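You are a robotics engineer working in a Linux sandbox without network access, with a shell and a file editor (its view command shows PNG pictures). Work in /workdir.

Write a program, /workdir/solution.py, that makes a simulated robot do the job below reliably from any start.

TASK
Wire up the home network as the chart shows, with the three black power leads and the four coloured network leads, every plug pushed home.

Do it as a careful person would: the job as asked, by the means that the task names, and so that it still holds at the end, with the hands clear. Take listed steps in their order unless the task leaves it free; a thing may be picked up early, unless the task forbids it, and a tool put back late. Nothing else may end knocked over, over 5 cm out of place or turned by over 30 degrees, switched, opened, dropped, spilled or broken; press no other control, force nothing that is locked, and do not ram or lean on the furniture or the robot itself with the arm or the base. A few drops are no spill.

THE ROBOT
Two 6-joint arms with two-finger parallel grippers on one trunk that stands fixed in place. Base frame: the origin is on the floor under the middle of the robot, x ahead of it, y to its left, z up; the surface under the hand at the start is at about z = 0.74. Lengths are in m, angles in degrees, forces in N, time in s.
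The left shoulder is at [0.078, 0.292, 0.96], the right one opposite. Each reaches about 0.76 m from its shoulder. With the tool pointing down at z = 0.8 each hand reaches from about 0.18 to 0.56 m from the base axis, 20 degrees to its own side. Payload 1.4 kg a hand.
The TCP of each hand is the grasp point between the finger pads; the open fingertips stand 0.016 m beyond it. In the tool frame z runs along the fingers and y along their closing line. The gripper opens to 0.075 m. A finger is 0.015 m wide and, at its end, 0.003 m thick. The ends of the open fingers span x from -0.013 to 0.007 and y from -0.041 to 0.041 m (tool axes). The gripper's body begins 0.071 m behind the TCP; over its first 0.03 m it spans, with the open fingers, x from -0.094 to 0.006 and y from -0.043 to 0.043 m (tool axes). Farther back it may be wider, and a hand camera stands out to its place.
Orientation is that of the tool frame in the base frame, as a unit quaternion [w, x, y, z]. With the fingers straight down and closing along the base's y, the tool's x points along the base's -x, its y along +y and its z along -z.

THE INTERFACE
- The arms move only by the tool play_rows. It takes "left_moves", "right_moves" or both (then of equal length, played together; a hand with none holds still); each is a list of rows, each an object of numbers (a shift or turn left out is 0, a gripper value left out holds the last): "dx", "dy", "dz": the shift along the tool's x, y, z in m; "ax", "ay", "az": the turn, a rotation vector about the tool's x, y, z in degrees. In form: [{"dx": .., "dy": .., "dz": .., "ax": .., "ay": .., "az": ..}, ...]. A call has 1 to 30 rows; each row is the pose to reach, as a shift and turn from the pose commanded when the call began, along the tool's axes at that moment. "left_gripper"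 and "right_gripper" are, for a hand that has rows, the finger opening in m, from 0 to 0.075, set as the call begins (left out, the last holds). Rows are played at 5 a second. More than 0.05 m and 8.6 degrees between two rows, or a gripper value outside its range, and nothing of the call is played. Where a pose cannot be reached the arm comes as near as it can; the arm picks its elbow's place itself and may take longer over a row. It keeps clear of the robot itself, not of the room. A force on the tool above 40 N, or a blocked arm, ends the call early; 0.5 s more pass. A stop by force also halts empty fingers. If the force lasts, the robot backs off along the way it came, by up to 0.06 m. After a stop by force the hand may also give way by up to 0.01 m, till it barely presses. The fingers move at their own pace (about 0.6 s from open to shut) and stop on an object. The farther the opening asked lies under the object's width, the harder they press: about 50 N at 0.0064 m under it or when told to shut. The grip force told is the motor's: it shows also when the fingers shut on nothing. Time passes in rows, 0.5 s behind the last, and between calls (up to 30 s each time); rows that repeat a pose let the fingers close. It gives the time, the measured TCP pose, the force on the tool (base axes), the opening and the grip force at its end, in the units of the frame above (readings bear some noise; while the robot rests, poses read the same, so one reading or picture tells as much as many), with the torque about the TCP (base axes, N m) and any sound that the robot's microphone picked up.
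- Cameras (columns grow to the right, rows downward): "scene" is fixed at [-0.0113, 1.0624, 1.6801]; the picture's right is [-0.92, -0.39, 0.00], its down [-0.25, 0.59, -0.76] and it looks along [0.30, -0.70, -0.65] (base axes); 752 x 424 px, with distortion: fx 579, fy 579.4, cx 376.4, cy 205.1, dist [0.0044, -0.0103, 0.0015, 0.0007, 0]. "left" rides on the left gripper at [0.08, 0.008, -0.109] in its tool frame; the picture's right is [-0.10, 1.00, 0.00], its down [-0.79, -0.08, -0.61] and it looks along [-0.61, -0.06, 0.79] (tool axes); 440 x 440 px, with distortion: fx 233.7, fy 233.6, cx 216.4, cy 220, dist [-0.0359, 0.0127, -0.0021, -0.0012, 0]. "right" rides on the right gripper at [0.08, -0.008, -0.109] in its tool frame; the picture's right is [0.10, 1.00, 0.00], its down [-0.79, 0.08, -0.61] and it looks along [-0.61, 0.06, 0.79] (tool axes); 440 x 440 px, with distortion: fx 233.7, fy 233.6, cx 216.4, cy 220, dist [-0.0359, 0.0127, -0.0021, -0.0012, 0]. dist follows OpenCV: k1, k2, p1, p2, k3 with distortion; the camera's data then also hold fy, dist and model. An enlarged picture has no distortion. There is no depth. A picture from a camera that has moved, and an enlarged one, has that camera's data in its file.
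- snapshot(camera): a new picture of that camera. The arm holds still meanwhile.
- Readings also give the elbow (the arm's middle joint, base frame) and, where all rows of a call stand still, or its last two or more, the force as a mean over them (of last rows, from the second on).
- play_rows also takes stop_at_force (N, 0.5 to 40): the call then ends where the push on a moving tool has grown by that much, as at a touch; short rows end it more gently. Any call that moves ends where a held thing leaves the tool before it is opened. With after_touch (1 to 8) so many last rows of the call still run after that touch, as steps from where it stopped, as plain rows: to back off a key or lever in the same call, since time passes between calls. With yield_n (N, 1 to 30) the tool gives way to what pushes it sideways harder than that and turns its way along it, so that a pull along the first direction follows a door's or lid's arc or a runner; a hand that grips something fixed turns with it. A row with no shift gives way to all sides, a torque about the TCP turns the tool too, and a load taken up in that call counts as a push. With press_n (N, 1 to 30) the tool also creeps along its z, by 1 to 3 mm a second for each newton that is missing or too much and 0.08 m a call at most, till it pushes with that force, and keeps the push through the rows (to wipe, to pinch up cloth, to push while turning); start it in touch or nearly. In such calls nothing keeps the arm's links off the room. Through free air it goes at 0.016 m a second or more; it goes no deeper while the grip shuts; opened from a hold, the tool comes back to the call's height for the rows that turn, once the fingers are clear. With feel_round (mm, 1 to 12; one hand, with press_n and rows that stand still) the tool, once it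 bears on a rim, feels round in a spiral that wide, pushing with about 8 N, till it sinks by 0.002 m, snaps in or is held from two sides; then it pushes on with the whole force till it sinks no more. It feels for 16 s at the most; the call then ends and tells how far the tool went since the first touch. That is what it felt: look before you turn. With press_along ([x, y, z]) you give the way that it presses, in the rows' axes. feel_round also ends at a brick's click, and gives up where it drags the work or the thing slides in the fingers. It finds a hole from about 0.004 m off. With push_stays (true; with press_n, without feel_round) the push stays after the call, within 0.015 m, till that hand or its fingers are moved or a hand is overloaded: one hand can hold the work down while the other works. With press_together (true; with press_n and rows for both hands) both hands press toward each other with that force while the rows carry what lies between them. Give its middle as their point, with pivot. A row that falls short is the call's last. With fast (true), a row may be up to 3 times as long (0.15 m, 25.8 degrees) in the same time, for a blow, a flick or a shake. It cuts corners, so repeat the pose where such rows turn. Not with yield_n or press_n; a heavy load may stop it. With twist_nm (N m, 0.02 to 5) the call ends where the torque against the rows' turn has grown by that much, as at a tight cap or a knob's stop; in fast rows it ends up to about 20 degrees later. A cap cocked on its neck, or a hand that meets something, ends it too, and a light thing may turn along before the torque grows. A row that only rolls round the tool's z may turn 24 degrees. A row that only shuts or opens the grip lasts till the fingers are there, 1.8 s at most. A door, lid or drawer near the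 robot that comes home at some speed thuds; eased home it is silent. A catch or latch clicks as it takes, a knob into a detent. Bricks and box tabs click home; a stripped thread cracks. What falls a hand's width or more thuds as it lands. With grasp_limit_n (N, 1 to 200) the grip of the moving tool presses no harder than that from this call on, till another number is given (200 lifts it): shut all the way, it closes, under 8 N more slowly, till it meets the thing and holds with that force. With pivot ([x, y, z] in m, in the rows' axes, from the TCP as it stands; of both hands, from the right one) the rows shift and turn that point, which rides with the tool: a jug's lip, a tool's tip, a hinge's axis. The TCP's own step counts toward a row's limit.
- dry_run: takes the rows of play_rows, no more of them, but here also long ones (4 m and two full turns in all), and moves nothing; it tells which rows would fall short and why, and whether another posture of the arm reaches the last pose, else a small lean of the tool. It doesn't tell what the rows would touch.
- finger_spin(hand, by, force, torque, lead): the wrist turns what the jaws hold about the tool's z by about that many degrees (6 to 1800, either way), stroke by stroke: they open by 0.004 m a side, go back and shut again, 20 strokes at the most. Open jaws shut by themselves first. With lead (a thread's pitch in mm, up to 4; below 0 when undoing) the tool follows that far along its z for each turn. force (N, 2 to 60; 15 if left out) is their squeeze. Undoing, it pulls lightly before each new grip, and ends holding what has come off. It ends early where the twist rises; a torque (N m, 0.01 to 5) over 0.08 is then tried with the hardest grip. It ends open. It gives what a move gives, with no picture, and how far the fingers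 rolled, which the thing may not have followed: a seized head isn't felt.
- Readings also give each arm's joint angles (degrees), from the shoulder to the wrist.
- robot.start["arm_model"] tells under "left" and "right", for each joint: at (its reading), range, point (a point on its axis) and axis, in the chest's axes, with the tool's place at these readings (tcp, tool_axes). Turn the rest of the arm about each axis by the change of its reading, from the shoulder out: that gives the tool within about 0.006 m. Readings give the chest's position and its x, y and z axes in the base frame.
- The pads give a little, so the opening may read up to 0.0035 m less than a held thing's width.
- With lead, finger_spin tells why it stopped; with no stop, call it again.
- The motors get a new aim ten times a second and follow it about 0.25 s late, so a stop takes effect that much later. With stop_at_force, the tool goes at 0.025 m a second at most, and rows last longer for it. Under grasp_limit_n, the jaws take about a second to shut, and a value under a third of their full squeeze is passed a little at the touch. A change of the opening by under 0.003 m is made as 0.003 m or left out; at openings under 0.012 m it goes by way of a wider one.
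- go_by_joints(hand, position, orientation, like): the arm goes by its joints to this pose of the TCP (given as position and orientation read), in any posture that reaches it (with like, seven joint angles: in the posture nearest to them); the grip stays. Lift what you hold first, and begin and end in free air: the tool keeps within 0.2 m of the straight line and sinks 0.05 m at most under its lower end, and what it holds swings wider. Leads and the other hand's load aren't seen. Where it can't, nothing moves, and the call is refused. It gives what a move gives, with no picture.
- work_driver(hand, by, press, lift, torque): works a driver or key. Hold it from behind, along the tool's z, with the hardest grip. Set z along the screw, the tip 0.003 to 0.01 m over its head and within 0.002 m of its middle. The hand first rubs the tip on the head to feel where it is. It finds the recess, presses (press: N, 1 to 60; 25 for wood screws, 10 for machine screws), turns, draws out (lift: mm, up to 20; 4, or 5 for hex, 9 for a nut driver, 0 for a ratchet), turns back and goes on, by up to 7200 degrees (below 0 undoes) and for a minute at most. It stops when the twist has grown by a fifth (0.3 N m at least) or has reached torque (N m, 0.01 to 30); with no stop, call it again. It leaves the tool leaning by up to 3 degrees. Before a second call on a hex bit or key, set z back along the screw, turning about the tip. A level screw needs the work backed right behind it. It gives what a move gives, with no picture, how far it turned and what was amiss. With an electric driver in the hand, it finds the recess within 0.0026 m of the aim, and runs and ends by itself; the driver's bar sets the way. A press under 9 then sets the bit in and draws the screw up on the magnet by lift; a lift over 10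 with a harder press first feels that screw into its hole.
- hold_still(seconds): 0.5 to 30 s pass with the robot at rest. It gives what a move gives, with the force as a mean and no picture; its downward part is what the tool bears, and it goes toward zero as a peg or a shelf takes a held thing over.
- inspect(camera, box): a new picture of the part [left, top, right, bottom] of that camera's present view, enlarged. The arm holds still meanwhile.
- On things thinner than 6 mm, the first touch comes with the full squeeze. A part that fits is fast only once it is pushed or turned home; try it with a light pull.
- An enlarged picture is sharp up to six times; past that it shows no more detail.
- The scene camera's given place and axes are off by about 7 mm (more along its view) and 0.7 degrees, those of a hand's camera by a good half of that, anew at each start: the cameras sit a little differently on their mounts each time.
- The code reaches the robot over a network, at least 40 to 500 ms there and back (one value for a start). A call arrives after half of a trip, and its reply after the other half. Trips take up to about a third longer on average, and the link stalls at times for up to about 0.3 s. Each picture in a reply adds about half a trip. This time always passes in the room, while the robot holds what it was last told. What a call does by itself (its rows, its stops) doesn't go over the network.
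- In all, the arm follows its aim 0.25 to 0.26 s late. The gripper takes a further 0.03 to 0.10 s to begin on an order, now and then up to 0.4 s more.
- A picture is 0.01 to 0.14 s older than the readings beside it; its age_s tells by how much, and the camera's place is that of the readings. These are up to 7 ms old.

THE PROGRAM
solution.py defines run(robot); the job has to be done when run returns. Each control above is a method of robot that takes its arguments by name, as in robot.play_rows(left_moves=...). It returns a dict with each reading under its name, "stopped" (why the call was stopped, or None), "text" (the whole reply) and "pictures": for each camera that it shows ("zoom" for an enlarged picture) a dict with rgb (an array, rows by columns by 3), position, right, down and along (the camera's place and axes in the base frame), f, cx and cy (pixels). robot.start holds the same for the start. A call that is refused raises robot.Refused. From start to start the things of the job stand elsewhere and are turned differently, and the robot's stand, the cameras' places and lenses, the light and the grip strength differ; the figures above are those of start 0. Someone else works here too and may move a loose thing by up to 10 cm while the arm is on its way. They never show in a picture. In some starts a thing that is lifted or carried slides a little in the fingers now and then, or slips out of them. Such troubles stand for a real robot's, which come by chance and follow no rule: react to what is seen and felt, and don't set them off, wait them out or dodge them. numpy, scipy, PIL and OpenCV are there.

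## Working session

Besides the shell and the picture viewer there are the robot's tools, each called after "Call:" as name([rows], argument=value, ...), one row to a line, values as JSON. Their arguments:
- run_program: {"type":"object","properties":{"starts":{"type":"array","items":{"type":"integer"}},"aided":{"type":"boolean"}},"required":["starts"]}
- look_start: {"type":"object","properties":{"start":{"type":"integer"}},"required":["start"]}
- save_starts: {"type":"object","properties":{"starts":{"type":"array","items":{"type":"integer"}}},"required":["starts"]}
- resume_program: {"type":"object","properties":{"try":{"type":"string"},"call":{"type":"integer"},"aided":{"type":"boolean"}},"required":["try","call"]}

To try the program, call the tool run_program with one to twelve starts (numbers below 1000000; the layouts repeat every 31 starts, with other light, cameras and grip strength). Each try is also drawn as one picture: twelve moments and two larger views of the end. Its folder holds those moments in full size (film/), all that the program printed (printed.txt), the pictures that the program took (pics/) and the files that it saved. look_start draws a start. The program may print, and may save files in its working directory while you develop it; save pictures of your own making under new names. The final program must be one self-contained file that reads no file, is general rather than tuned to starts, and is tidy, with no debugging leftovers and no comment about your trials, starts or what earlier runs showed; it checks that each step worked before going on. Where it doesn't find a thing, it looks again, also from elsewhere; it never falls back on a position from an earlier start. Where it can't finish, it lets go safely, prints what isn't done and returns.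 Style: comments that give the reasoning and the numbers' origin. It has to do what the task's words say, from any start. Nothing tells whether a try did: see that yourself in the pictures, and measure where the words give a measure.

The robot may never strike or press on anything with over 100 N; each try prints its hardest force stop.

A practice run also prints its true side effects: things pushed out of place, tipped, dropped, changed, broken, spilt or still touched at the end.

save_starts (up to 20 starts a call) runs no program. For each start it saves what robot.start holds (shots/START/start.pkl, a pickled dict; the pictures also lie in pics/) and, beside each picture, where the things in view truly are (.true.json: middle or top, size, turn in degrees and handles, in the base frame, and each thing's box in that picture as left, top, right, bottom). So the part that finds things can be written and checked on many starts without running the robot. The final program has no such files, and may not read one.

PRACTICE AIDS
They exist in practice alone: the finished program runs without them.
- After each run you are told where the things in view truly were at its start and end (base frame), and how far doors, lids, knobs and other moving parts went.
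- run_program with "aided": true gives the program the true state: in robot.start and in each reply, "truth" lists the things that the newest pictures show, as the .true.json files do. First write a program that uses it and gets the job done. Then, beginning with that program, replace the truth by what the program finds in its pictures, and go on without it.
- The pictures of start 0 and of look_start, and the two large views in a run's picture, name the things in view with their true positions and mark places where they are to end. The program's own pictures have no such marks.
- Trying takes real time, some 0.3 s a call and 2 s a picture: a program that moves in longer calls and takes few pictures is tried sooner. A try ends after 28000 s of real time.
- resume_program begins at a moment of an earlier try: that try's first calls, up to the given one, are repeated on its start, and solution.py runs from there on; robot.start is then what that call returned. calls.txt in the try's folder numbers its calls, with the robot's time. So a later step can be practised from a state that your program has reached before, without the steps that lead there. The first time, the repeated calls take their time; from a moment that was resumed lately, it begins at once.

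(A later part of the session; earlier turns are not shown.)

```bash
cd /workdir/dev; cat k.py; cat d.py
```

```text
from p import *

SIDES = ("left", "right")
JOINTS = [0, 1, 3, 4, 5, 6]

def twist_pose(twist):
    return pose(turn(twist[:3]), twist[3:])

def tool_pose(position, yaw=0.0, lean=0.0, roll=0.0):
    """The tool pointing down, then leaned so that the fingers point ahead, then turned about the vertical (degrees)."""
    return pose(Rotation.from_euler("ZXY", [yaw, roll, -lean], degrees=True).as_matrix() @ np.diag([-1.0, 1.0, -1.0]), position)

def shifted(T, x=0.0, y=0.0, z=0.0):
    return pose(position=(x, y, z)) @ T

class Chain:
    def __init__(self, model, chest):
        self.at = np.radians(model["at"])[JOINTS]
        self.range = np.radians(model["range"])[JOINTS]
        self.range[2, 0] = np.radians(42)
        self.points = np.array(model["point"])[JOINTS] + chest
        self.axes = unit(np.array(model["axis"])[JOINTS])
        self.tool = pose(Rotation.from_matrix(np.array(model["tool_axes"]).T).as_matrix(), np.array(model["tcp"]) + chest)

    def joints(self, q):
        T, points, axes = np.eye(4), [], []
        for point, axis, angle in zip(self.points, self.axes, q - self.at):
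            points.append(apply(T, point))
            axes.append(T[:3, :3] @ axis)
            R = turn(axis * angle)
            T = T @ pose(R, point - R @ point)
        return T @ self.tool, np.array(points), np.array(axes)

    def forward(self, q):
        T, points, axes = self.joints(q)
        return T, np.vstack([axes.T, np.cross(axes, T[:3, 3] - points).T])

    def clearance(self, q):
        """How far the hand (its camera and a ball round its body) is from where the robot stops it: a bar across the trunk's front
        and the upper arm. The sizes follow the limits that dry_run reports."""
        T, points, _ = self.joints(q)
        hand = apply(T, [(0.091, 0, -0.124), (-0.033, 0, -0.048)])
        gaps = []
        for a, b in (np.array([(0.123, -0.4, 0.829), (0.123, 0.4, 0.829)]), points[1:3]):
            nearest = a + np.outer(np.clip((hand - a) @ (b - a) / ((b - a) @ (b - a)), 0, 1), b - a)
            gaps.append(np.linalg.norm(hand - nearest, axis=1) - [0.057, 0.115])
        return np.min(gaps)

    def solve(self, target, q):
        """Joint angles near q that come closest to the target, and whether they reach it."""
        for _ in range(40):
            T, J = self.forward(q)
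            error = twist_between(target, T, T[:3, 3])
            if np.abs(error).max() < 1e-5:
                return q, True
            step = np.linalg.solve(J.T @ J + 1e-5 * np.eye(6), J.T @ error)
            q = q + step / max(1, np.abs(step).max() / 0.4)
        return q, False

    def room(self, q):
        """The least distance of a joint from its end."""
        return np.minimum(q - self.range[:, 0], self.range[:, 1] - q).min()

class Belief:
    """Kalman filter: the rack's place (x, y, z, yaw) and per arm 6 joint offsets, 6 passing errors, 6 errors of the camera's mount."""
    PASSING = np.array([0.003] * 3 + [0.8 * MM] * 3)

    def __init__(self):
        self.reset()

    def reset(self):
        arm = np.r_[[0.025] * 3, [0.045] * 3, self.PASSING, [0.006] * 3, 3 * MM, 3 * MM, 4.5 * MM]
        self.x = np.r_[0.52, 0.04, 0.738, np.zeros(37)]
        self.P = np.diag(np.r_[0.08, 0.1, 0.007, 0.1, arm, arm] ** 2)

    def rack(self, x=None):
        x = self.x if x is None else x
        return pose(turn([0, 0, x[3]]), x[:3])

    def fade(self, first, share):
        part = slice(first, first + 6)
        self.x[part] *= share
        self.P[part] *= share
        self.P[:, part] *= share
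        self.P[part, part] += (1 - share ** 2) * np.diag(self.PASSING ** 2)

    def slope(self, model, about):
        T = model(self.x)
        return np.array([twist_between(model(self.x + 1e-6 * e), T, about) for e in np.eye(len(self.x))]).T * 1e6

    def update(self, H, information, pull):
        gain = self.P @ H.T @ np.linalg.inv(np.eye(len(H)) + information @ H @ self.P @ H.T)
        self.x = self.x + gain @ pull
        self.P = self.P - gain @ information @ H @ self.P
        self.P = (self.P + self.P.T) / 2

    def observe(self, model, about, pictures, edges, reaches, guess, least, rough=1.0):
        """Fits the edges, whose pose in the camera is model(x), and takes the fit in if it is a good one."""
        noise, floor = 0.5, rough ** 2 * np.diag([0.001 ** 2] * 3 + [(0.2 * MM) ** 2] * 3)
        T, H = model(self.x), self.slope(model, about)
        spread = H @ self.P @ H.T + floor
        stiffness = noise ** 2 * np.linalg.inv(4 * spread)
        fitted, hits, share, information = align(pictures, edges, T, stiffness, about, reaches, guess)
        twist = twist_between(fitted, T, about)
        surprise = twist @ np.linalg.solve(spread, twist)
        good = hits > 20 and share > least and surprise < 40
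        if DEBUG: print(f"   observe hits {hits:.0f} share {share:.2f} surprise {surprise:.1f} {np.round(np.degrees(twist[:3]),2)} {np.round(twist[3:]*1e3,1)} {good}")
        if good:
            limit = np.linalg.inv(noise ** 2 * np.eye(6) + information @ floor)
            self.update(H, limit @ information, limit @ (information + stiffness) @ twist)
        return good

DEBUG = False

class Trouble(Exception):
    """A step didn't go as planned; the hand lets go and the job is looked at afresh."""

JOINT_STIFFNESS = np.array([350, 350, 350, 20, 20, 20.0])
TRAVEL_Z = 0.11

class Arm:
    def __init__(self, robot, side, belief):
        self.robot, self.side, self.belief = robot, side, belief
        self.sign = 1 if side == "left" else -1
        self.first = 4 + 18 * SIDES.index(side)
        self.chain = Chain(robot.start["arm_model"][side], np.array(robot.start["chest position"]))
        self.reading, self.sounds, self.posture = None, [], list(robot.start[side + "_joint angles"])
        self.read(robot.start)
        self.told_mount = inverse(self.reading) @ Picture(robot.start["pictures"][side]).reported

    def read(self, reply):
        w, x, y, z = reply[self.side + "_orientation"]
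        reading = pose(Rotation.from_quat([x, y, z, w]).as_matrix(), reply[self.side + "_position"])
        if self.reading is not None:
            moved = twist_between(reading, self.reading, self.reading[:3, 3])
            self.belief.fade(self.first + 6, np.exp(-np.linalg.norm(moved[3:]) / 0.25 - np.linalg.norm(moved[:3]) / 0.8))
        self.reading, self.reply = reading, reply
        self.q = np.radians(reply[self.side + "_joint angles"])[JOINTS]
        self.gap, self.force = reply[self.side + "_finger_gap"], np.array(reply[self.side + "_force"])

    def mount(self, x=None):
        x = self.belief.x if x is None else x
        return pose(position=x[self.first + 15:self.first + 18]) @ self.told_mount @ pose(turn(x[self.first + 12:self.first + 15]))

    def tool(self, x=None):
        """The tool's true pose in the rack's frame."""
        x = self.belief.x if x is None else x
        offsets, passing = x[self.first:self.first + 6], x[self.first + 6:self.first + 12]
        bend = self.chain.forward(self.q + offsets)[0] @ inverse(self.chain.forward(self.q)[0])
        return inverse(self.belief.rack(x)) @ bend @ self.reading @ twist_pose(passing)

    def camera(self, x=None):
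        return self.tool(x) @ self.mount(x)

    def reading_for(self, target):
        """What the motors read when the tool truly stands at the target."""
        offsets, passing = self.belief.x[self.first:self.first + 6], self.belief.x[self.first + 6:self.first + 12]
        true = self.belief.rack() @ target @ inverse(twist_pose(passing))
        q, _ = self.chain.solve(true, self.q + offsets)
        return self.chain.forward(q - offsets)[0] @ inverse(self.chain.forward(q)[0]) @ true

    def play(self, goals, step=0.035, grip=None, gently=False):
        """Passes through poses that are given from the tool's present one, in rows of at most step and 7.5 degrees."""
        poses = [np.eye(4)]
        for goal in goals:
            last = poses[-1]
            rotation, shift = turn_of(last[:3, :3].T @ goal[:3, :3]), goal[:3, 3] - last[:3, 3]
            count = int(max(np.linalg.norm(shift) / step, np.linalg.norm(rotation) / 0.13)) + 1
            poses += [pose(last[:3, :3] @ turn(rotation * k / count), last[:3, 3] + shift * k / count) for k in range(1, count + 1)]
        for first in range(0, len(poses) - 1, 30):
            moves = [inverse(poses[first]) @ T for T in poses[first + 1:first + 31]]
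            rows = [dict(zip(("dx", "dy", "dz", "ax", "ay", "az"), map(float, np.r_[T[:3, 3], np.degrees(turn_of(T[:3, :3]))]))) for T in moves]
            options = {self.side + "_moves": rows}
            if grip is not None:
                options[self.side + "_gripper"] = float(grip)
            if gently:
                options["stop_at_force"] = 20
            reply = self.ask(self.robot.play_rows, **options)
            self.read(reply)
            if reply["stopped"] or "out of reach" in reply["text"]:
                raise Trouble(reply["stopped"] or "the arm fell short of its aim")

    def ask(self, control, **arguments):
        reply = control(**arguments)
        if reply.get("heard"):
            self.sounds.append(str(reply["heard"]))
        return reply

    def heard(self, sound):
        return any(sound in text for text in self.sounds)

    def grip(self, gap):
        self.play([np.eye(4)] * 3, grip=gap)

    def go(self, *targets, **options):
        goals = [inverse(self.reading) @ self.reading_for(target) for target in targets]
        self.play(goals + goals[-1:], **options)

    def set_down(self, path):
        self.go(*path[:-1], step=0.015)
        self.go(path[-1], step=0.015, gently=True)

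    def reaches(self, *targets):
        """Whether the arm can pass these poses one after the other."""
        offsets, q = self.belief.x[self.first:self.first + 6], self.q
        for target in targets:
            q, solved = self.chain.solve(self.belief.rack() @ target, q + offsets)
            q = q - offsets
            if not solved or self.chain.room(q) < 0.04 or self.chain.clearance(q) < 0.005:
                return False
        return True

    def travel(self, target, **options):
        """To the target by way of a height that clears the rack and the leads; the way bulges where the straight one can't be taken."""
        start, end = (shifted(T, z=max(0, TRAVEL_Z - T[2, 3])) for T in (self.tool(), target))
        twist = twist_between(end, start, start[:3, 3])
        ways = [[shifted(nudge(start, share * twist, start[:3, 3]), x, 0, z) for share in (0.2, 0.4, 0.6, 0.8)]
                for x, z in ((0, 0), (0.04, 0), (-0.04, 0), (0, 0.05), (0.08, 0.02))]
        self.go(start, *next((way for way in ways if self.reaches(*way)), []), end, target, **options)

    def swing(self, target):
        """To the target by the joints, in the posture of the start."""
        goal = self.reading_for(target)
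        self.read(self.ask(self.robot.go_by_joints, hand=self.side, position=goal[:3, 3].tolist(), like=self.posture,
                           orientation=np.roll(Rotation.from_matrix(goal[:3, :3]).as_quat(), 1).tolist()))

    def settle(self, target, tolerance, tries=6):
        """Friction makes small moves fall short or jump, so the miss (mm along the rack's axes) is taken out bit by bit."""
        for _ in range(tries):
            miss, tool = self.miss(target), self.tool()
            if (np.abs(miss[3:]) < MM * np.array(tolerance)).all() and np.abs(miss[:3]).max() < 0.03 or np.linalg.norm(self.force) > 12:
                break
            self.go(nudge(tool, -0.6 * miss, tool[:3, 3]))

    def loaded(self, target, point, force):
        """The command under which the soft joints hold the tool at the target while a point of it pushes ahead with that force."""
        goal = self.reading_for(target)
        q, _ = self.chain.solve(goal @ inverse(self.reading) @ self.chain.forward(self.q)[0], self.q)
        T, J = self.chain.forward(q)
        push = self.belief.rack()[:3, 0] * force
        give = J.T @ np.r_[np.cross(T[:3, :3] @ point, push), push] / JOINT_STIFFNESS
        return goal @ inverse(T) @ self.chain.forward(q + give)[0]

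    def miss(self, target, point=(0, 0, 0)):
        tool = self.tool()
        return twist_between(tool, target, apply(target, point))

    def snapshot(self, margin=2 * MM):
        picture = Picture(self.ask(self.robot.snapshot, camera=self.side)["pictures"][self.side])
        self.wide = picture
        self.reading = picture.reported @ inverse(self.told_mount)
        if margin: mask_hand(picture, self.mount(), self.gap, margin)
        return picture

    def zoom(self, point, half, margin=1 * MM):
        """An enlarged picture round a point of the rack's frame, about half (m) to each side of it."""
        local = apply(inverse(self.camera()), point)
        size = self.wide.free.shape[0]
        reach = int(np.clip(half / np.linalg.norm(local) * self.wide.focal[0], size / 12, size / 2 - 1))
        x, y = np.clip(np.round(self.wide.project(local)), reach, size - reach)
        picture = Picture(self.ask(self.robot.inspect, camera=self.side, box=[int(x - reach), int(y - reach), int(x + reach), int(y + reach)])["pictures"]["zoom"])
        if margin: mask_hand(picture, self.mount(), self.gap, margin)
        return picture

    def see_fingers(self):
        pictures = [self.snapshot(0)]
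        edges, model = finger_edges(self.gap), lambda x: inverse(self.mount(x))
        T = model(self.belief.x)
        about = T[:3, 3]
        best, _, _ = found = search(pictures[0], edges, [nudge(T, np.r_[0, 0, 0, about * k], about) for k in np.arange(-3, 4) * 0.02], 16)
        shift = (found[1] - edges.seen(pictures[0], best)[0]).mean(0) / pictures[0].focal * best[2, 3]
        guess = nudge(best, np.r_[0, 0, 0, shift, 0], about)
        pictures.append(self.zoom(apply(self.tool(), [0, 0, -0.008]), 0.052, 0))
        guess = align(pictures[:1], edges, T, np.diag([1 / 0.007 ** 2] * 3 + [1 / 0.004 ** 2] * 3), about, [3, 2], guess)[0]
        return self.belief.observe(model, about, pictures, edges, [3, 2, 1.5, 1.5], guess, 0.6)

    def see_rack(self, pictures, edges=RACK, guess=None, rough=1.0):
        model = lambda x: inverse(self.camera(x))
        return self.belief.observe(model, self.facing(), pictures, edges, (3, 2.5, 2, 1.5), guess, 0.5, rough)

    def facing(self):
        """The point of the rack in front of the camera, in the camera's frame."""
        return apply(inverse(self.camera()), [0, np.clip(self.camera()[1, 3], -0.3, 0.3), PORT_Z])

    def find_rack(self, rough=1.0):
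        """Looks for the rack in all the places where the filter allows it to be."""
        picture, model = self.snapshot(4 * MM), lambda x: inverse(self.camera(x))
        T, H = model(self.belief.x), self.belief.slope(model, self.facing())
        spread = 1.5 * H @ self.belief.P @ H.T + np.diag([0.005] * 3 + [0.002] * 3) ** 2
        for seed in range(3):
            found = locate_rack(picture, T, spread, self.facing(), seed)
            guess = max((fit_rack(picture, start, wide) for start, wide in ((found, False), (found, True), (T, False))), key=lambda fit: fit[1])[0]
            if self.see_rack([picture], guess=guess, rough=rough):
                return True
        return False
"""Development wrapper: notes, pictures, checkpoints."""
from j import *
from h import Logged, checkpoint, restore
import p as P
P.DEBUG_LATCH=[]; SCENE=False; LIMIT=1350
import pickle, time, glob, os, traceback
np.set_printoptions(suppress=True,linewidth=200,precision=2)
def fmt(T): return f"({T[0,3]*1e3:.0f},{T[1,3]*1e3:.0f},{T[2,3]*1e3:.0f}|{np.degrees(plug_angles(T)[0]):.0f},{np.degrees(plug_angles(T)[1]):.0f})"
def fine(T): return f"{np.round(T[:3,3]*1e3,1)}{np.round(np.degrees(plug_angles(T)),1)}"
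def ortho(pics,z=0.004,res=1.0):
    X,Y=np.meshgrid(np.arange(40,-340,-res)*MM,np.arange(480,-480,-res)*MM,indexing='ij'); P=np.dstack([X,Y,0*X+z]); out=np.zeros(X.shape+(3,),np.float32); best=np.full(X.shape,1e9)
    for p in pics:
        L=apply(inverse(p.camera),P); px=p.project(L); d=np.linalg.norm(L,axis=2)+10*~p.sees(px)
        m=d<best; out[m]=sample(p.rgb,px)[m]; best[m]=d[m]
    return (255*(out/255)**0.75).astype(np.uint8)
def px(P): return np.c_[480-np.atleast_2d(P)[:,1]*1e3,40-np.atleast_2d(P)[:,0]*1e3].round().astype(np.int32)
BGR={'red':(0,0,255),'yellow':(0,255,255),'green':(0,255,0),'blue':(255,128,0),'black':(255,0,255)}
def overview(job):
    im=ortho([v.picture for v in job.views.values()])[...,::-1].copy()
    for l in job.leads:
        for T,port in zip(l.plugs,l.ports):
            u,v=px(apply(T,[[0,0,0],[-0.035,0,0]])); cv2.arrowedLine(im,tuple(v),tuple(u),(255,255,0) if port else (255,255,255),1)
        for q in px(l.course[::2]): im[max(q[1],0):q[1]+1,max(q[0],0):q[0]+1]=BGR[l.colour] if l.colour=='black' else (255,255,255)
    return im
class Dev(Job):
    def note(s,*w):
        line=f'#{getattr(s.robot,"n",0)} '+' '.join(fmt(x) if isinstance(x,np.ndarray) and x.shape==(4,4) else str(x).replace('np.float64','').replace('np.float32','') for x in w)
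        open('notes.txt','a').write(line+'\n') if s.robot else print(line)
    def show(s,kind,*a):
        if s.robot is None: return
        if kind=='checkpoint' and s.robot.n>LIMIT: raise RuntimeError('too long')
        if kind=='survey': cv2.imwrite(f'top_{s.robot.n:04d}.jpg',overview(s))
        if kind in ('held','lying'): pickle.dump(a,open(f'{kind}_{s.robot.n:04d}.pkl','wb'))
        if kind=='checkpoint': checkpoint(s.robot,s)
        if kind=='scene' and SCENE:
            if not hasattr(s,'scene'): s.scene=Picture(s.robot.snapshot(camera='scene')['pictures']['scene'])
            p=s.scene; at=a[0].tool()[:3,3]*[0.5,1,0]+[-0.08,0,0.08]; L=apply(inverse(p.reported)@s.belief.rack(),at); c=p.project(L); r=0.17/np.linalg.norm(L)*p.focal[0]
            c=np.clip(c,r,[752-r,424-r]); cv2.imwrite(f'scene_{s.robot.n:04d}.jpg',cv2.resize(s.robot.inspect(camera='scene',box=[int(c[0]-r),int(c[1]-r),int(c[0]+r),int(c[1]+r)])['pictures']['zoom']['rgb'][...,::-1],(360,360)))
        if kind=='plug':
            arm,z,colour,T,share=a
            cv2.imwrite(f'plug_{s.robot.n:04d}.jpg',draw(z,[(plug_edges(colour,z,T,6),T,(255,255,255))],1)[...,::-1])
            s.note('  plug',fine(arm.camera()@T),'hand',fine(hold(35,0.02)@arm.mount()@T),round(share,2))
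def revive(robot,run,n):
    job=restore(robot,run,n); job.__class__=Dev
    for k,v in dict(sweeps=0,upright={'black'},ghosts=[],setbacks=0,cleared=Counter()).items(): job.__dict__.setdefault(k,v)
    for a in job.arms: a.__dict__.setdefault('posture',[20*a.sign,3,0,90,85,90,20])
    return job
def run(robot,resume=None,steps=None):
    robot=Logged(robot); t0=time.time()
    if resume: job=revive(robot,*resume)
    else:
        job=Dev(robot); job.begin()
    try:
        if steps:
            for i in range(steps):
                job.survey(); checkpoint(robot,job)
                try: job.step()
                except Trouble as e: job.note('TROUBLE',e); job.forget_all()
        else: job.work()
        job.survey(); job.find(); job.park(job.out)
    except Exception: job.note(traceback.format_exc())
    job.note('END',len(job.filled()),round(time.time()-t0),round(time.process_time())); t=open('notes.txt').read(); print('END',len(job.filled()),*[f'{k} {t.count(k)}' for k in ('TROUBLE','POP','LOOSE','FLIP','CLEAR','laid','failed','Traceback') if k in t])
```

```bash
cd /workdir/dev; cat c.py; cat r.py
```

```text
from s import *

LINKS = [("blue", "switch 2", "wall LOFT"), ("green", "switch 3", "wall STUDY"), ("black", "backup 5V", "switch 5V"),
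         ("yellow", "router LAN2", "switch 1"), ("black", "router 12V", "backup 12V"), ("black", "modem 9V", "backup 9V"),
         ("red", "modem LAN", "router WAN")]

def port_pose(name):
    return pose(position=[0, PORTS[name], PORT_Z])

def in_mouth(plug):
    """Whether a plug that isn't home still hangs in a port."""
    return plug[0, 3] > -0.014 and abs(plug[2, 3] - PORT_Z) < 0.006

def lying(plug):
    """A plug as it was seen from above, with its covariance; one that is that low and level lies on the table."""
    yaw, pitch, roll = plug_angles(plug)
    if plug[2, 3] < 9 * MM and abs(pitch) < 0.15:
        plug = plug_pose(np.r_[apply(plug, PLUG_MIDDLE)[:2], (6.5 + 3 * abs(np.sin(2 * roll))) * MM], yaw, 0, roll)
    return plug, doubt(5, 4, 6, 3, 3, 1.2 + 0.1 * abs(plug[2, 3] / MM - 6) + 3 * abs(pitch))

def graspable(plug, colour):
    """The frame in which to grasp a plug. The pads square a plug that is rolled by a few degrees, but jam on its corners beyond that.
    A power plug goes in at any roll, so it may be held by its corners."""
    yaw, pitch, roll = plug_angles(plug)
    roll = 0 if colour == "black" else np.sign(roll) * np.clip(abs(roll) - 0.1, 0, 0.7)
    return plug_pose(apply(plug, PLUG_MIDDLE), yaw, pitch, roll)

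def nose_length(colour):
    return 9 * MM if colour == "black" else 13 * MM

# A spot of an obstacle is a row: point, radius, direction, and how bad it is to meet it.
def plug_spots(plug):
    x, radius = MM * np.array([[-33, -30, -27, -24, -21, -18, -15, -12, -9, -6, -3, 0, 3, 6, 9], [3, 4, 4, 5, 7, 7, 7, 7, 7, 7, 7, 6, 5, 5, 4]])
    return np.c_[apply(plug, np.outer(x, [1, 0, 0])), radius, np.tile(plug[:3, 0], (len(x), 1)), np.ones(len(x))]

def cable_spots(course, anchored):
    """Close to a plug that is home a cable has no slack: pressing on it there pulls the plug out."""
    run = np.linspace(0, CABLE_LENGTH, len(course))
    firmness = 1 + anchored[0] * (0.06 / (run + 0.015)) ** 2 + anchored[1] * (0.06 / (run[::-1] + 0.015)) ** 2
    return np.c_[course, np.full(len(course), 2.3 * MM), unit(np.gradient(course, axis=0)), firmness]

class Lead:
    """Two plugs' poses, the ports that they are in (None if loose), and the cable's course from the first to the second."""

    def __init__(self, colour, plugs, ports, course):
        self.colour, self.plugs, self.ports, self.course = colour, list(plugs), list(ports), course

    def spots(self, end=0):
        """From the nose of the plug at that end to the other's, about 3 mm apart."""
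        cable = cable_spots(self.course, [port is not None for port in self.ports])
        return np.vstack([plug_spots(self.plugs[0])[::-1], cable, plug_spots(self.plugs[1])])[::-1 if end else 1]

    def side(self, end):
        """1 if the cable bends to the right from the plug at that end, else -1. The plugs' places don't tell: they may lie crossed."""
        run = np.diff(self.course, axis=0)
        yaw = np.unwrap(np.arctan2(run[:, 1], run[:, 0]))
        return 1 if (yaw[-1] > yaw[0]) == (end == 0) else -1

    def middle(self):
        return (self.plugs[0][:3, 3] + self.plugs[1][:3, 3]) / 2

    def span(self):
        y = self.spots()[:, 1]
        return y.min(), y.max()

HAND_Z = np.r_[FINGER_Z, MM * np.array([-55, -71, -88, -92, -160])]
HAND_FRONT = np.r_[FINGER_FRONT, MM * np.array([-80, -94, -94, -94, -94])]
HAND_BACK = np.r_[FINGER_BACK, MM * np.array([7, 7, 7, 100, 100])]
HAND_OUT = np.r_[FINGER_OUT, MM * np.array([25, 31, 33, 33, 40])]

def intrusion(tool, gap, spots):
    """How far, sideways, each spot (point and radius) lies inside the hand, the room between the fingers included."""
    (x, y, z), radius = apply(inverse(tool), spots[:, :3]).T, spots[:, 3]
    front, back, out = (np.interp(-z, -HAND_Z, values) for values in (HAND_FRONT, HAND_BACK, HAND_OUT))
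    within = np.minimum(np.minimum(x - front, back - x), HAND_Z[0] - z) + np.minimum(radius, 3 * MM)
    return ramp(within, -MM, MM) * np.maximum(gap / 2 + PAD + out + radius - np.abs(y), 0)

def rack_spots(ports):
    section = MM * np.array([(6, 8), (6, 17), (6, 26), (0, 35), (0, 45), (0, 55), (0, 63), (1, 70), (15, 70), (35, 70), (60, 70)]
                            + [(115, z) for z in range(80, 300, 20)])
    spots = [(x, y, z, 2 * MM) for x, z in section for y in np.arange(-BOARD_Y, BOARD_Y, 0.008)]
    return np.vstack([spots] + [plug_spots(port_pose(name))[:12, :4] for name in ports])

def above_table(tool):
    """The tool, raised if need be till the fingertips just clear the table."""
    tips = apply(tool, [(x, y, FINGER_Z[0]) for x in (-5.2 * MM, 6 * MM) for y in (-0.01, 0.01)])
    return shifted(tool, z=max(0, 0.3 * MM - tips[:, 2].min()) * (tips[:, 0].max() > TABLE_EDGE - 0.012))

def hold(lean, back):
    """The tool in the frame of a plug that it holds so far back from the body's front, with the fingertips 5 mm under its axis."""
    tips = FINGER_Z[0] * np.cos(np.radians(lean)) + 6 * MM * abs(np.sin(np.radians(lean)))
    return tool_pose([-back, 0, tips - 5 * MM], 0, lean)

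class Grasp:
    """The hand comes down, that far open, at a slide's distance along the plug or cable, and slides to the tool's pose."""

    def __init__(self, frame, holding, gap, slide, price):
        self.holding, self.gap, self.slide, self.price = holding, gap, slide, price
        self.tool = above_table(frame @ holding)
        self.entry = shifted(self.tool, *(slide * unit(frame[:2, 0])))

    def cost(self, hard, soft):
        """A cable under the fingers as they come down is trapped; one met while sliding is pushed away unless it lies lengthwise.
        A cable straight across both fingers costs about 2."""
        if any(intrusion(tool, self.gap, hard).any() for tool in (self.entry, self.tool)):
            return np.inf
        down, there = intrusion(self.entry, self.gap, soft), intrusion(self.tool, self.gap, soft)
        lengthwise = 0.08 + (1 - (soft[:, 4:7] @ self.tool[:3, 1]) ** 2) ** 3
        # The wide parts higher up only brush a cable aside.
        weight = soft[:, 7] * (0.15 + 0.85 * ramp(apply(inverse(self.tool), soft[:, :3])[:, 2], -0.05, -0.015))
        return self.price + ((down + np.maximum(there - down, 0) * lengthwise) * weight).sum() / 0.05

def plug_grasps(plug):
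    """The grasps with which a plug can be pushed home."""
    return [Grasp(plug, hold(lean, back * MM), gap * MM, slide * MM, price + (28 - gap) * 0.02 + abs(slide) * 0.008)
            for lean, back, price in ((35, 20, 0), (27, 23, 0.25)) for gap in (28, 22) for slide in (0, -12, 12, -22, 22)]

def pinch(lean, reverse):
    """The tool in the frame of a bit of cable that it takes between the very fingertips, which end 5 mm under it."""
    tool = hold(lean, 0)
    return pose(turn([0, 0, np.pi * reverse])) @ shifted(tool, -FINGER_Z[0] * np.sin(np.radians(lean)))

def squared(held):
    """A plug's pose in the tool's frame, rolled till its sides face the pads."""
    across = unit(np.cross(np.cross(held[:3, 0], [0, 1, 0]), held[:3, 0]))
    return pose(np.c_[held[:3, 0], across, np.cross(held[:3, 0], across)], held[:3, 3])

def near(spots, point, radius):
    return spots[norm(spots[:, :2] - point[:2]) < radius]

def arc(left, right):
    """The course that a cable is expected to take between two ports: a parabola of the cable's length that sags by 0.3 of its depth."""
    t = np.linspace(0, 1, 105)[:, None]
    a, b = (apply(port_pose(name), BOOT_END) for name in (left, right))
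    depth = 0.45 * np.sqrt(CABLE_LENGTH ** 2 - norm(a - b) ** 2)
    return a + (3 * t ** 2 - 2 * t ** 3) * (b - a) - 4 * t * (1 - t) * depth * np.array([1, 0, 0.3])


def depth_in(course, points):
    """How far the deepest of some points lies inside the loop that a cable between two ports forms with the rack; negative outside."""
    loop = np.vstack([(0.02, course[0, 1]), course[:, :2], (0.02, course[-1, 1])]).astype(np.float32)
    return max(cv2.pointPolygonTest(loop, (float(x), float(y)), True) for x, y, _ in np.atleast_2d(points))

def free_yaw(x, beside):
    """The yaw that the springy cable gives a lying plug so far before the rack and beside its seated partner (a linear fit, good to 0.15)."""
    return np.sign(beside) * max(0, -0.44 - 9 * x + 3.7 * abs(beside))
from v import *

PORTS = dict(zip(["modem LAN", "modem 9V", "router 12V", "router WAN", "router LAN1", "router LAN2", "backup 9V", "backup 12V", "backup 5V",
                  "switch 5V", "switch 1", "switch 2", "switch 3", "wall STUDY", "wall LOFT"],
                 MM * np.array([313, 273, 212, 172, 132, 90, 35, -3, -41, -98, -136, -174, -212, -271, -313])))
PORT_Z, BOARD_Z, TOP_Z, BOARD_Y, BOARD_X = 45 * MM, 26.6 * MM, 70 * MM, 360 * MM, 5.5 * MM
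WHITE, BLACK, NAVY, BROWN = (0.3, 0), (-1.2, 0), (-0.8, -0.6), (-0.5, 0.8)
DEVICES = {"modem": (338, 244, WHITE), "router": (234, 68, BLACK), "backup": (58, -64, WHITE), "switch": (-74, -236, NAVY), "wall": (-246, -338, WHITE)}

def port_edges(name):
    y, dark = PORTS[name], DEVICES[name.split()[0]][2] != WHITE
    edges, middle = Edges(), np.array([0, y, PORT_Z])
    for grow, step in ([(-0.25 * MM, LIGHT), (1.05 * MM, -LIGHT)] if dark else [(0, LIGHT)]):
        if name.endswith("V"):
            a = np.arange(12) * np.pi / 6
            out = np.c_[0 * a, np.cos(a), np.sin(a)]
            edges += Edges.of(middle + out * (3.15 * MM + grow), np.cross(out, [1, 0, 0]), out, step)
        else:
            for out, half, run in (([0, 1, 0], 6.4, [0, 0, 3.5]), ([0, 0, 1], 4.5, [0, 5, 0])):
                for side in (-1, 1):
                    at = middle + side * np.array(out) * (half * MM + grow)
                    edges += Edges.line(at - MM * np.array(run), at + MM * np.array(run), side * np.array(out), step, 2.4 * MM)
    return edges

def frame_edges():
    edges = Edges.line([BOARD_X, -BOARD_Y, 0], [BOARD_X, BOARD_Y, 0], [0, 0, 1], WOOD, 6 * MM, 0.5)
    for side in (-1, 1):
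        edges += Edges.line([BOARD_X, side * BOARD_Y, 2 * MM], [BOARD_X, side * BOARD_Y, 22 * MM], [0, -side, 0], WOOD, 4 * MM, 0.5)
    for left, right, look in DEVICES.values():
        a, b = (left - 4) * MM, (right + 4) * MM
        edges += Edges.line([2 * MM, a, BOARD_Z], [2 * MM, b, BOARD_Z], [0, 0, -1], WOOD, 6 * MM, 0.5)
        edges += Edges.line([1.75 * MM, a, 68.3 * MM], [1.75 * MM, b, 68.3 * MM], [0, 0, 1], LIGHT, 6 * MM, 0.3)
    return edges

def rack_patches():
    points, looks = [], []
    for y in np.arange(-372, 373, 8.0):
        device = [look for left, right, look in DEVICES.values() if right < y < left]
        rows = [(-8, 0, WHITE)]
        if abs(y) < 357: rows += [(5, 6, BROWN), (5, 16, BROWN)]
        else: rows += [(0, 6, WHITE), (0, 18, WHITE)]
        if device: rows += [(0, 34, device[0]), (0, 53, device[0]), (10, 70, np.add(device[0], (0.3, 0))), (40, 70, np.add(device[0], (0.3, 0)))]
        points += [(x, y, z) for x, z, _ in rows]
        looks += [look for _, _, look in rows]
    return np.array(points) * MM, np.array(looks, float)

def rack_likeness(picture, poses, stride=1):
    points, looks = (a[::stride] for a in rack_patches())
    image = np.dstack([picture.log @ LIGHT.astype(np.float32), picture.log[..., 0] - picture.log[..., 2], picture.free])
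    values = sample(image, picture.project((np.einsum("nij,mj->nmi", poses[:, :3, :3], points) + poses[:, None, :3, 3]).astype(np.float32)))
    seen = (values[..., 2:] > 0.99).astype(np.float32)
    count = seen.sum(1, keepdims=True) + 1e-6
    a, b = ((v - (v * seen).sum(1, keepdims=True) / count) * seen for v in (values[..., :2], looks[None].astype(np.float32)))
    a, b = a * np.float32([1, 1.5]), b * np.float32([1, 1.5])
    return (a * b).sum((1, 2)) / np.sqrt((a * a).sum((1, 2)) * (b * b).sum((1, 2)) + 1e-6) * (count[:, 0, 0] / len(points)) ** 0.25

def locate_rack(picture, T, spread, about, seed):
    """The pose (rack to camera) that looks most like the picture, among random twists from T with that covariance."""
    rng, root = np.random.default_rng(seed), np.linalg.cholesky(spread)
    def poses(x):
        twists, moves = x @ root.T, np.tile(np.eye(4), (len(x), 1, 1))
        moves[:, :3, :3] = Rotation.from_rotvec(twists[:, :3]).as_matrix()
        moves[:, :3, 3] = about - moves[:, :3, :3] @ about + twists[:, 3:]
        return moves @ T
    x = rng.normal(size=(5000, 6))
    for shrink in (0.3, 0.2, 0.12, 0.08, 0.05, 0.03, 0):
        score = rack_likeness(picture, poses(x), 3 if shrink > 0.15 else 1) - 0.002 * (x ** 2).sum(1)
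        best = x[np.argsort(-score)[:25]]
        x = np.vstack([best, np.repeat(best, 25, 0) + shrink * rng.normal(size=(625, 6))])
    return poses(best[:1])[0]

FINGER_Z = MM * np.array([17.3, 15, 12, 6, 0, -8, -15, -25, -35, -45])
FINGER_OUT = MM * np.array([2.4, 2.94, 3.49, 4.48, 5.52, 6.74, 8.61, 12.81, 16.82, 20.89])
FINGER_BACK = MM * np.array([6.0, 6.07, 6.1, 6.2, 6.3, 6.4, 6.5, 6.6, 6.7, 6.87])
FINGER_FRONT = MM * np.array([-5.2, -6.9, -9.45, -15, -19.8, -24.7, -29.1, -35.9, -50, -65])
PAD = 0.38 * MM

def finger_edges(gap):
    edges = Edges()
    for side in (-1, 1):
        outer = np.c_[FINGER_BACK, side * (gap / 2 + PAD + FINGER_OUT), FINGER_Z]
        inner = np.c_[FINGER_FRONT, np.full(10, side * (gap / 2 + PAD)), FINGER_Z]
        for k in range(1, 9):
            edges += Edges.line(outer[k], outer[k + 1], [0, side, 0], LIGHT, 2.5 * MM)
            if k < 7 and gap > 0.04:
                edges += Edges.line(inner[k], inner[k + 1], [0, -side, 0], LIGHT, 3 * MM)
        edges += Edges.of(MM * np.array([[5.07, 0, 17.3]] * 2) + np.outer(gap / 2 + PAD + MM * np.array([1, 1.6]), [0, side, 0]), [0, 1, 0], [0, 0, 1], LIGHT, 2)
    return edges

def mask_hand(picture, mount, gap, margin):
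    hidden = np.zeros(picture.free.shape, np.uint8)
    def fill(points):
        pixels = picture.project(apply(inverse(mount), points))
        cv2.fillConvexPoly(hidden, cv2.convexHull(np.round(np.clip(pixels, -3000, 3000)).astype(np.int32)), 1)
    z, out, front = np.r_[FINGER_Z, -0.06], np.r_[FINGER_OUT, 0.027], np.r_[FINGER_FRONT, -0.09]
    for side in (-1, 1):
        rings = [[(x, side * (gap / 2 + PAD + y), h) for x in (0.0065, f) for y in (0, o)] for h, o, f in zip(z, out, front)]
        for a, b in zip(rings, rings[1:]):
            fill(np.array(a + b))
    fill(np.array([(x, y, h) for x in (0.008, -0.09) for y in (-0.06, 0.06) for h in (-0.055, -0.12)]))
    size = 2 * int(margin * picture.focal[0] / 0.14) + 1
    picture.free[cv2.dilate(hidden, cv2.getStructuringElement(cv2.MORPH_ELLIPSE, (size, size))) > 0] = 0

RACK = sum((port_edges(n) for n in PORTS), frame_edges())
def fit_rack(picture, T, wide=False, edges=RACK):
    about = apply(T, [0, np.clip(inverse(T)[1, 3], -0.3, 0.3), PORT_Z])
    scale = picture.focal[0] / 234
    tries = [nudge(T, np.r_[0, 0, r, about * k], about) for r in (np.arange(-3, 4) * 0.015 if wide else (-0.012, 0, 0.012)) for k in ((-0.06, -0.04, -0.02, 0, 0.02, 0.04, 0.06) if wide else (-0.02, 0, 0.02))]
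    best, pixel, inside = search(picture, edges, tries, 22 if wide else 10)
    J = jacobian(picture, apply(best, edges.point[inside]), about).reshape(-1, 6)
    prior = np.diag([1 / 0.03 ** 2] * 3 + [1 / 0.01 ** 2] * 3)
    shift = (pixel - edges.seen(picture, best)[0])[inside].ravel()
    best = nudge(best, np.linalg.solve(J.T @ J + 30 * prior, J.T @ shift), about)
    return align([picture], edges, T, 0.25 * prior, about, [3, 2.5, 2, 1.5, 1.5], guess=best)

def draw(picture, sets, up=2, gamma=0.7):
    im = cv2.resize((255 * (picture.rgb / 255.) ** gamma).astype(np.uint8), None, fx=up, fy=up, interpolation=cv2.INTER_CUBIC)
    for edges, T, colour in sets:
        px = edges.seen(picture, T)[0]
        for q, ok in zip(px, picture.sees(px)):
            x, y = np.round((q + .5) * up - .5).astype(int)
            if ok: im[y:y + 1 + (up > 1), x:x + 1 + (up > 1)] = colour
    return im
```

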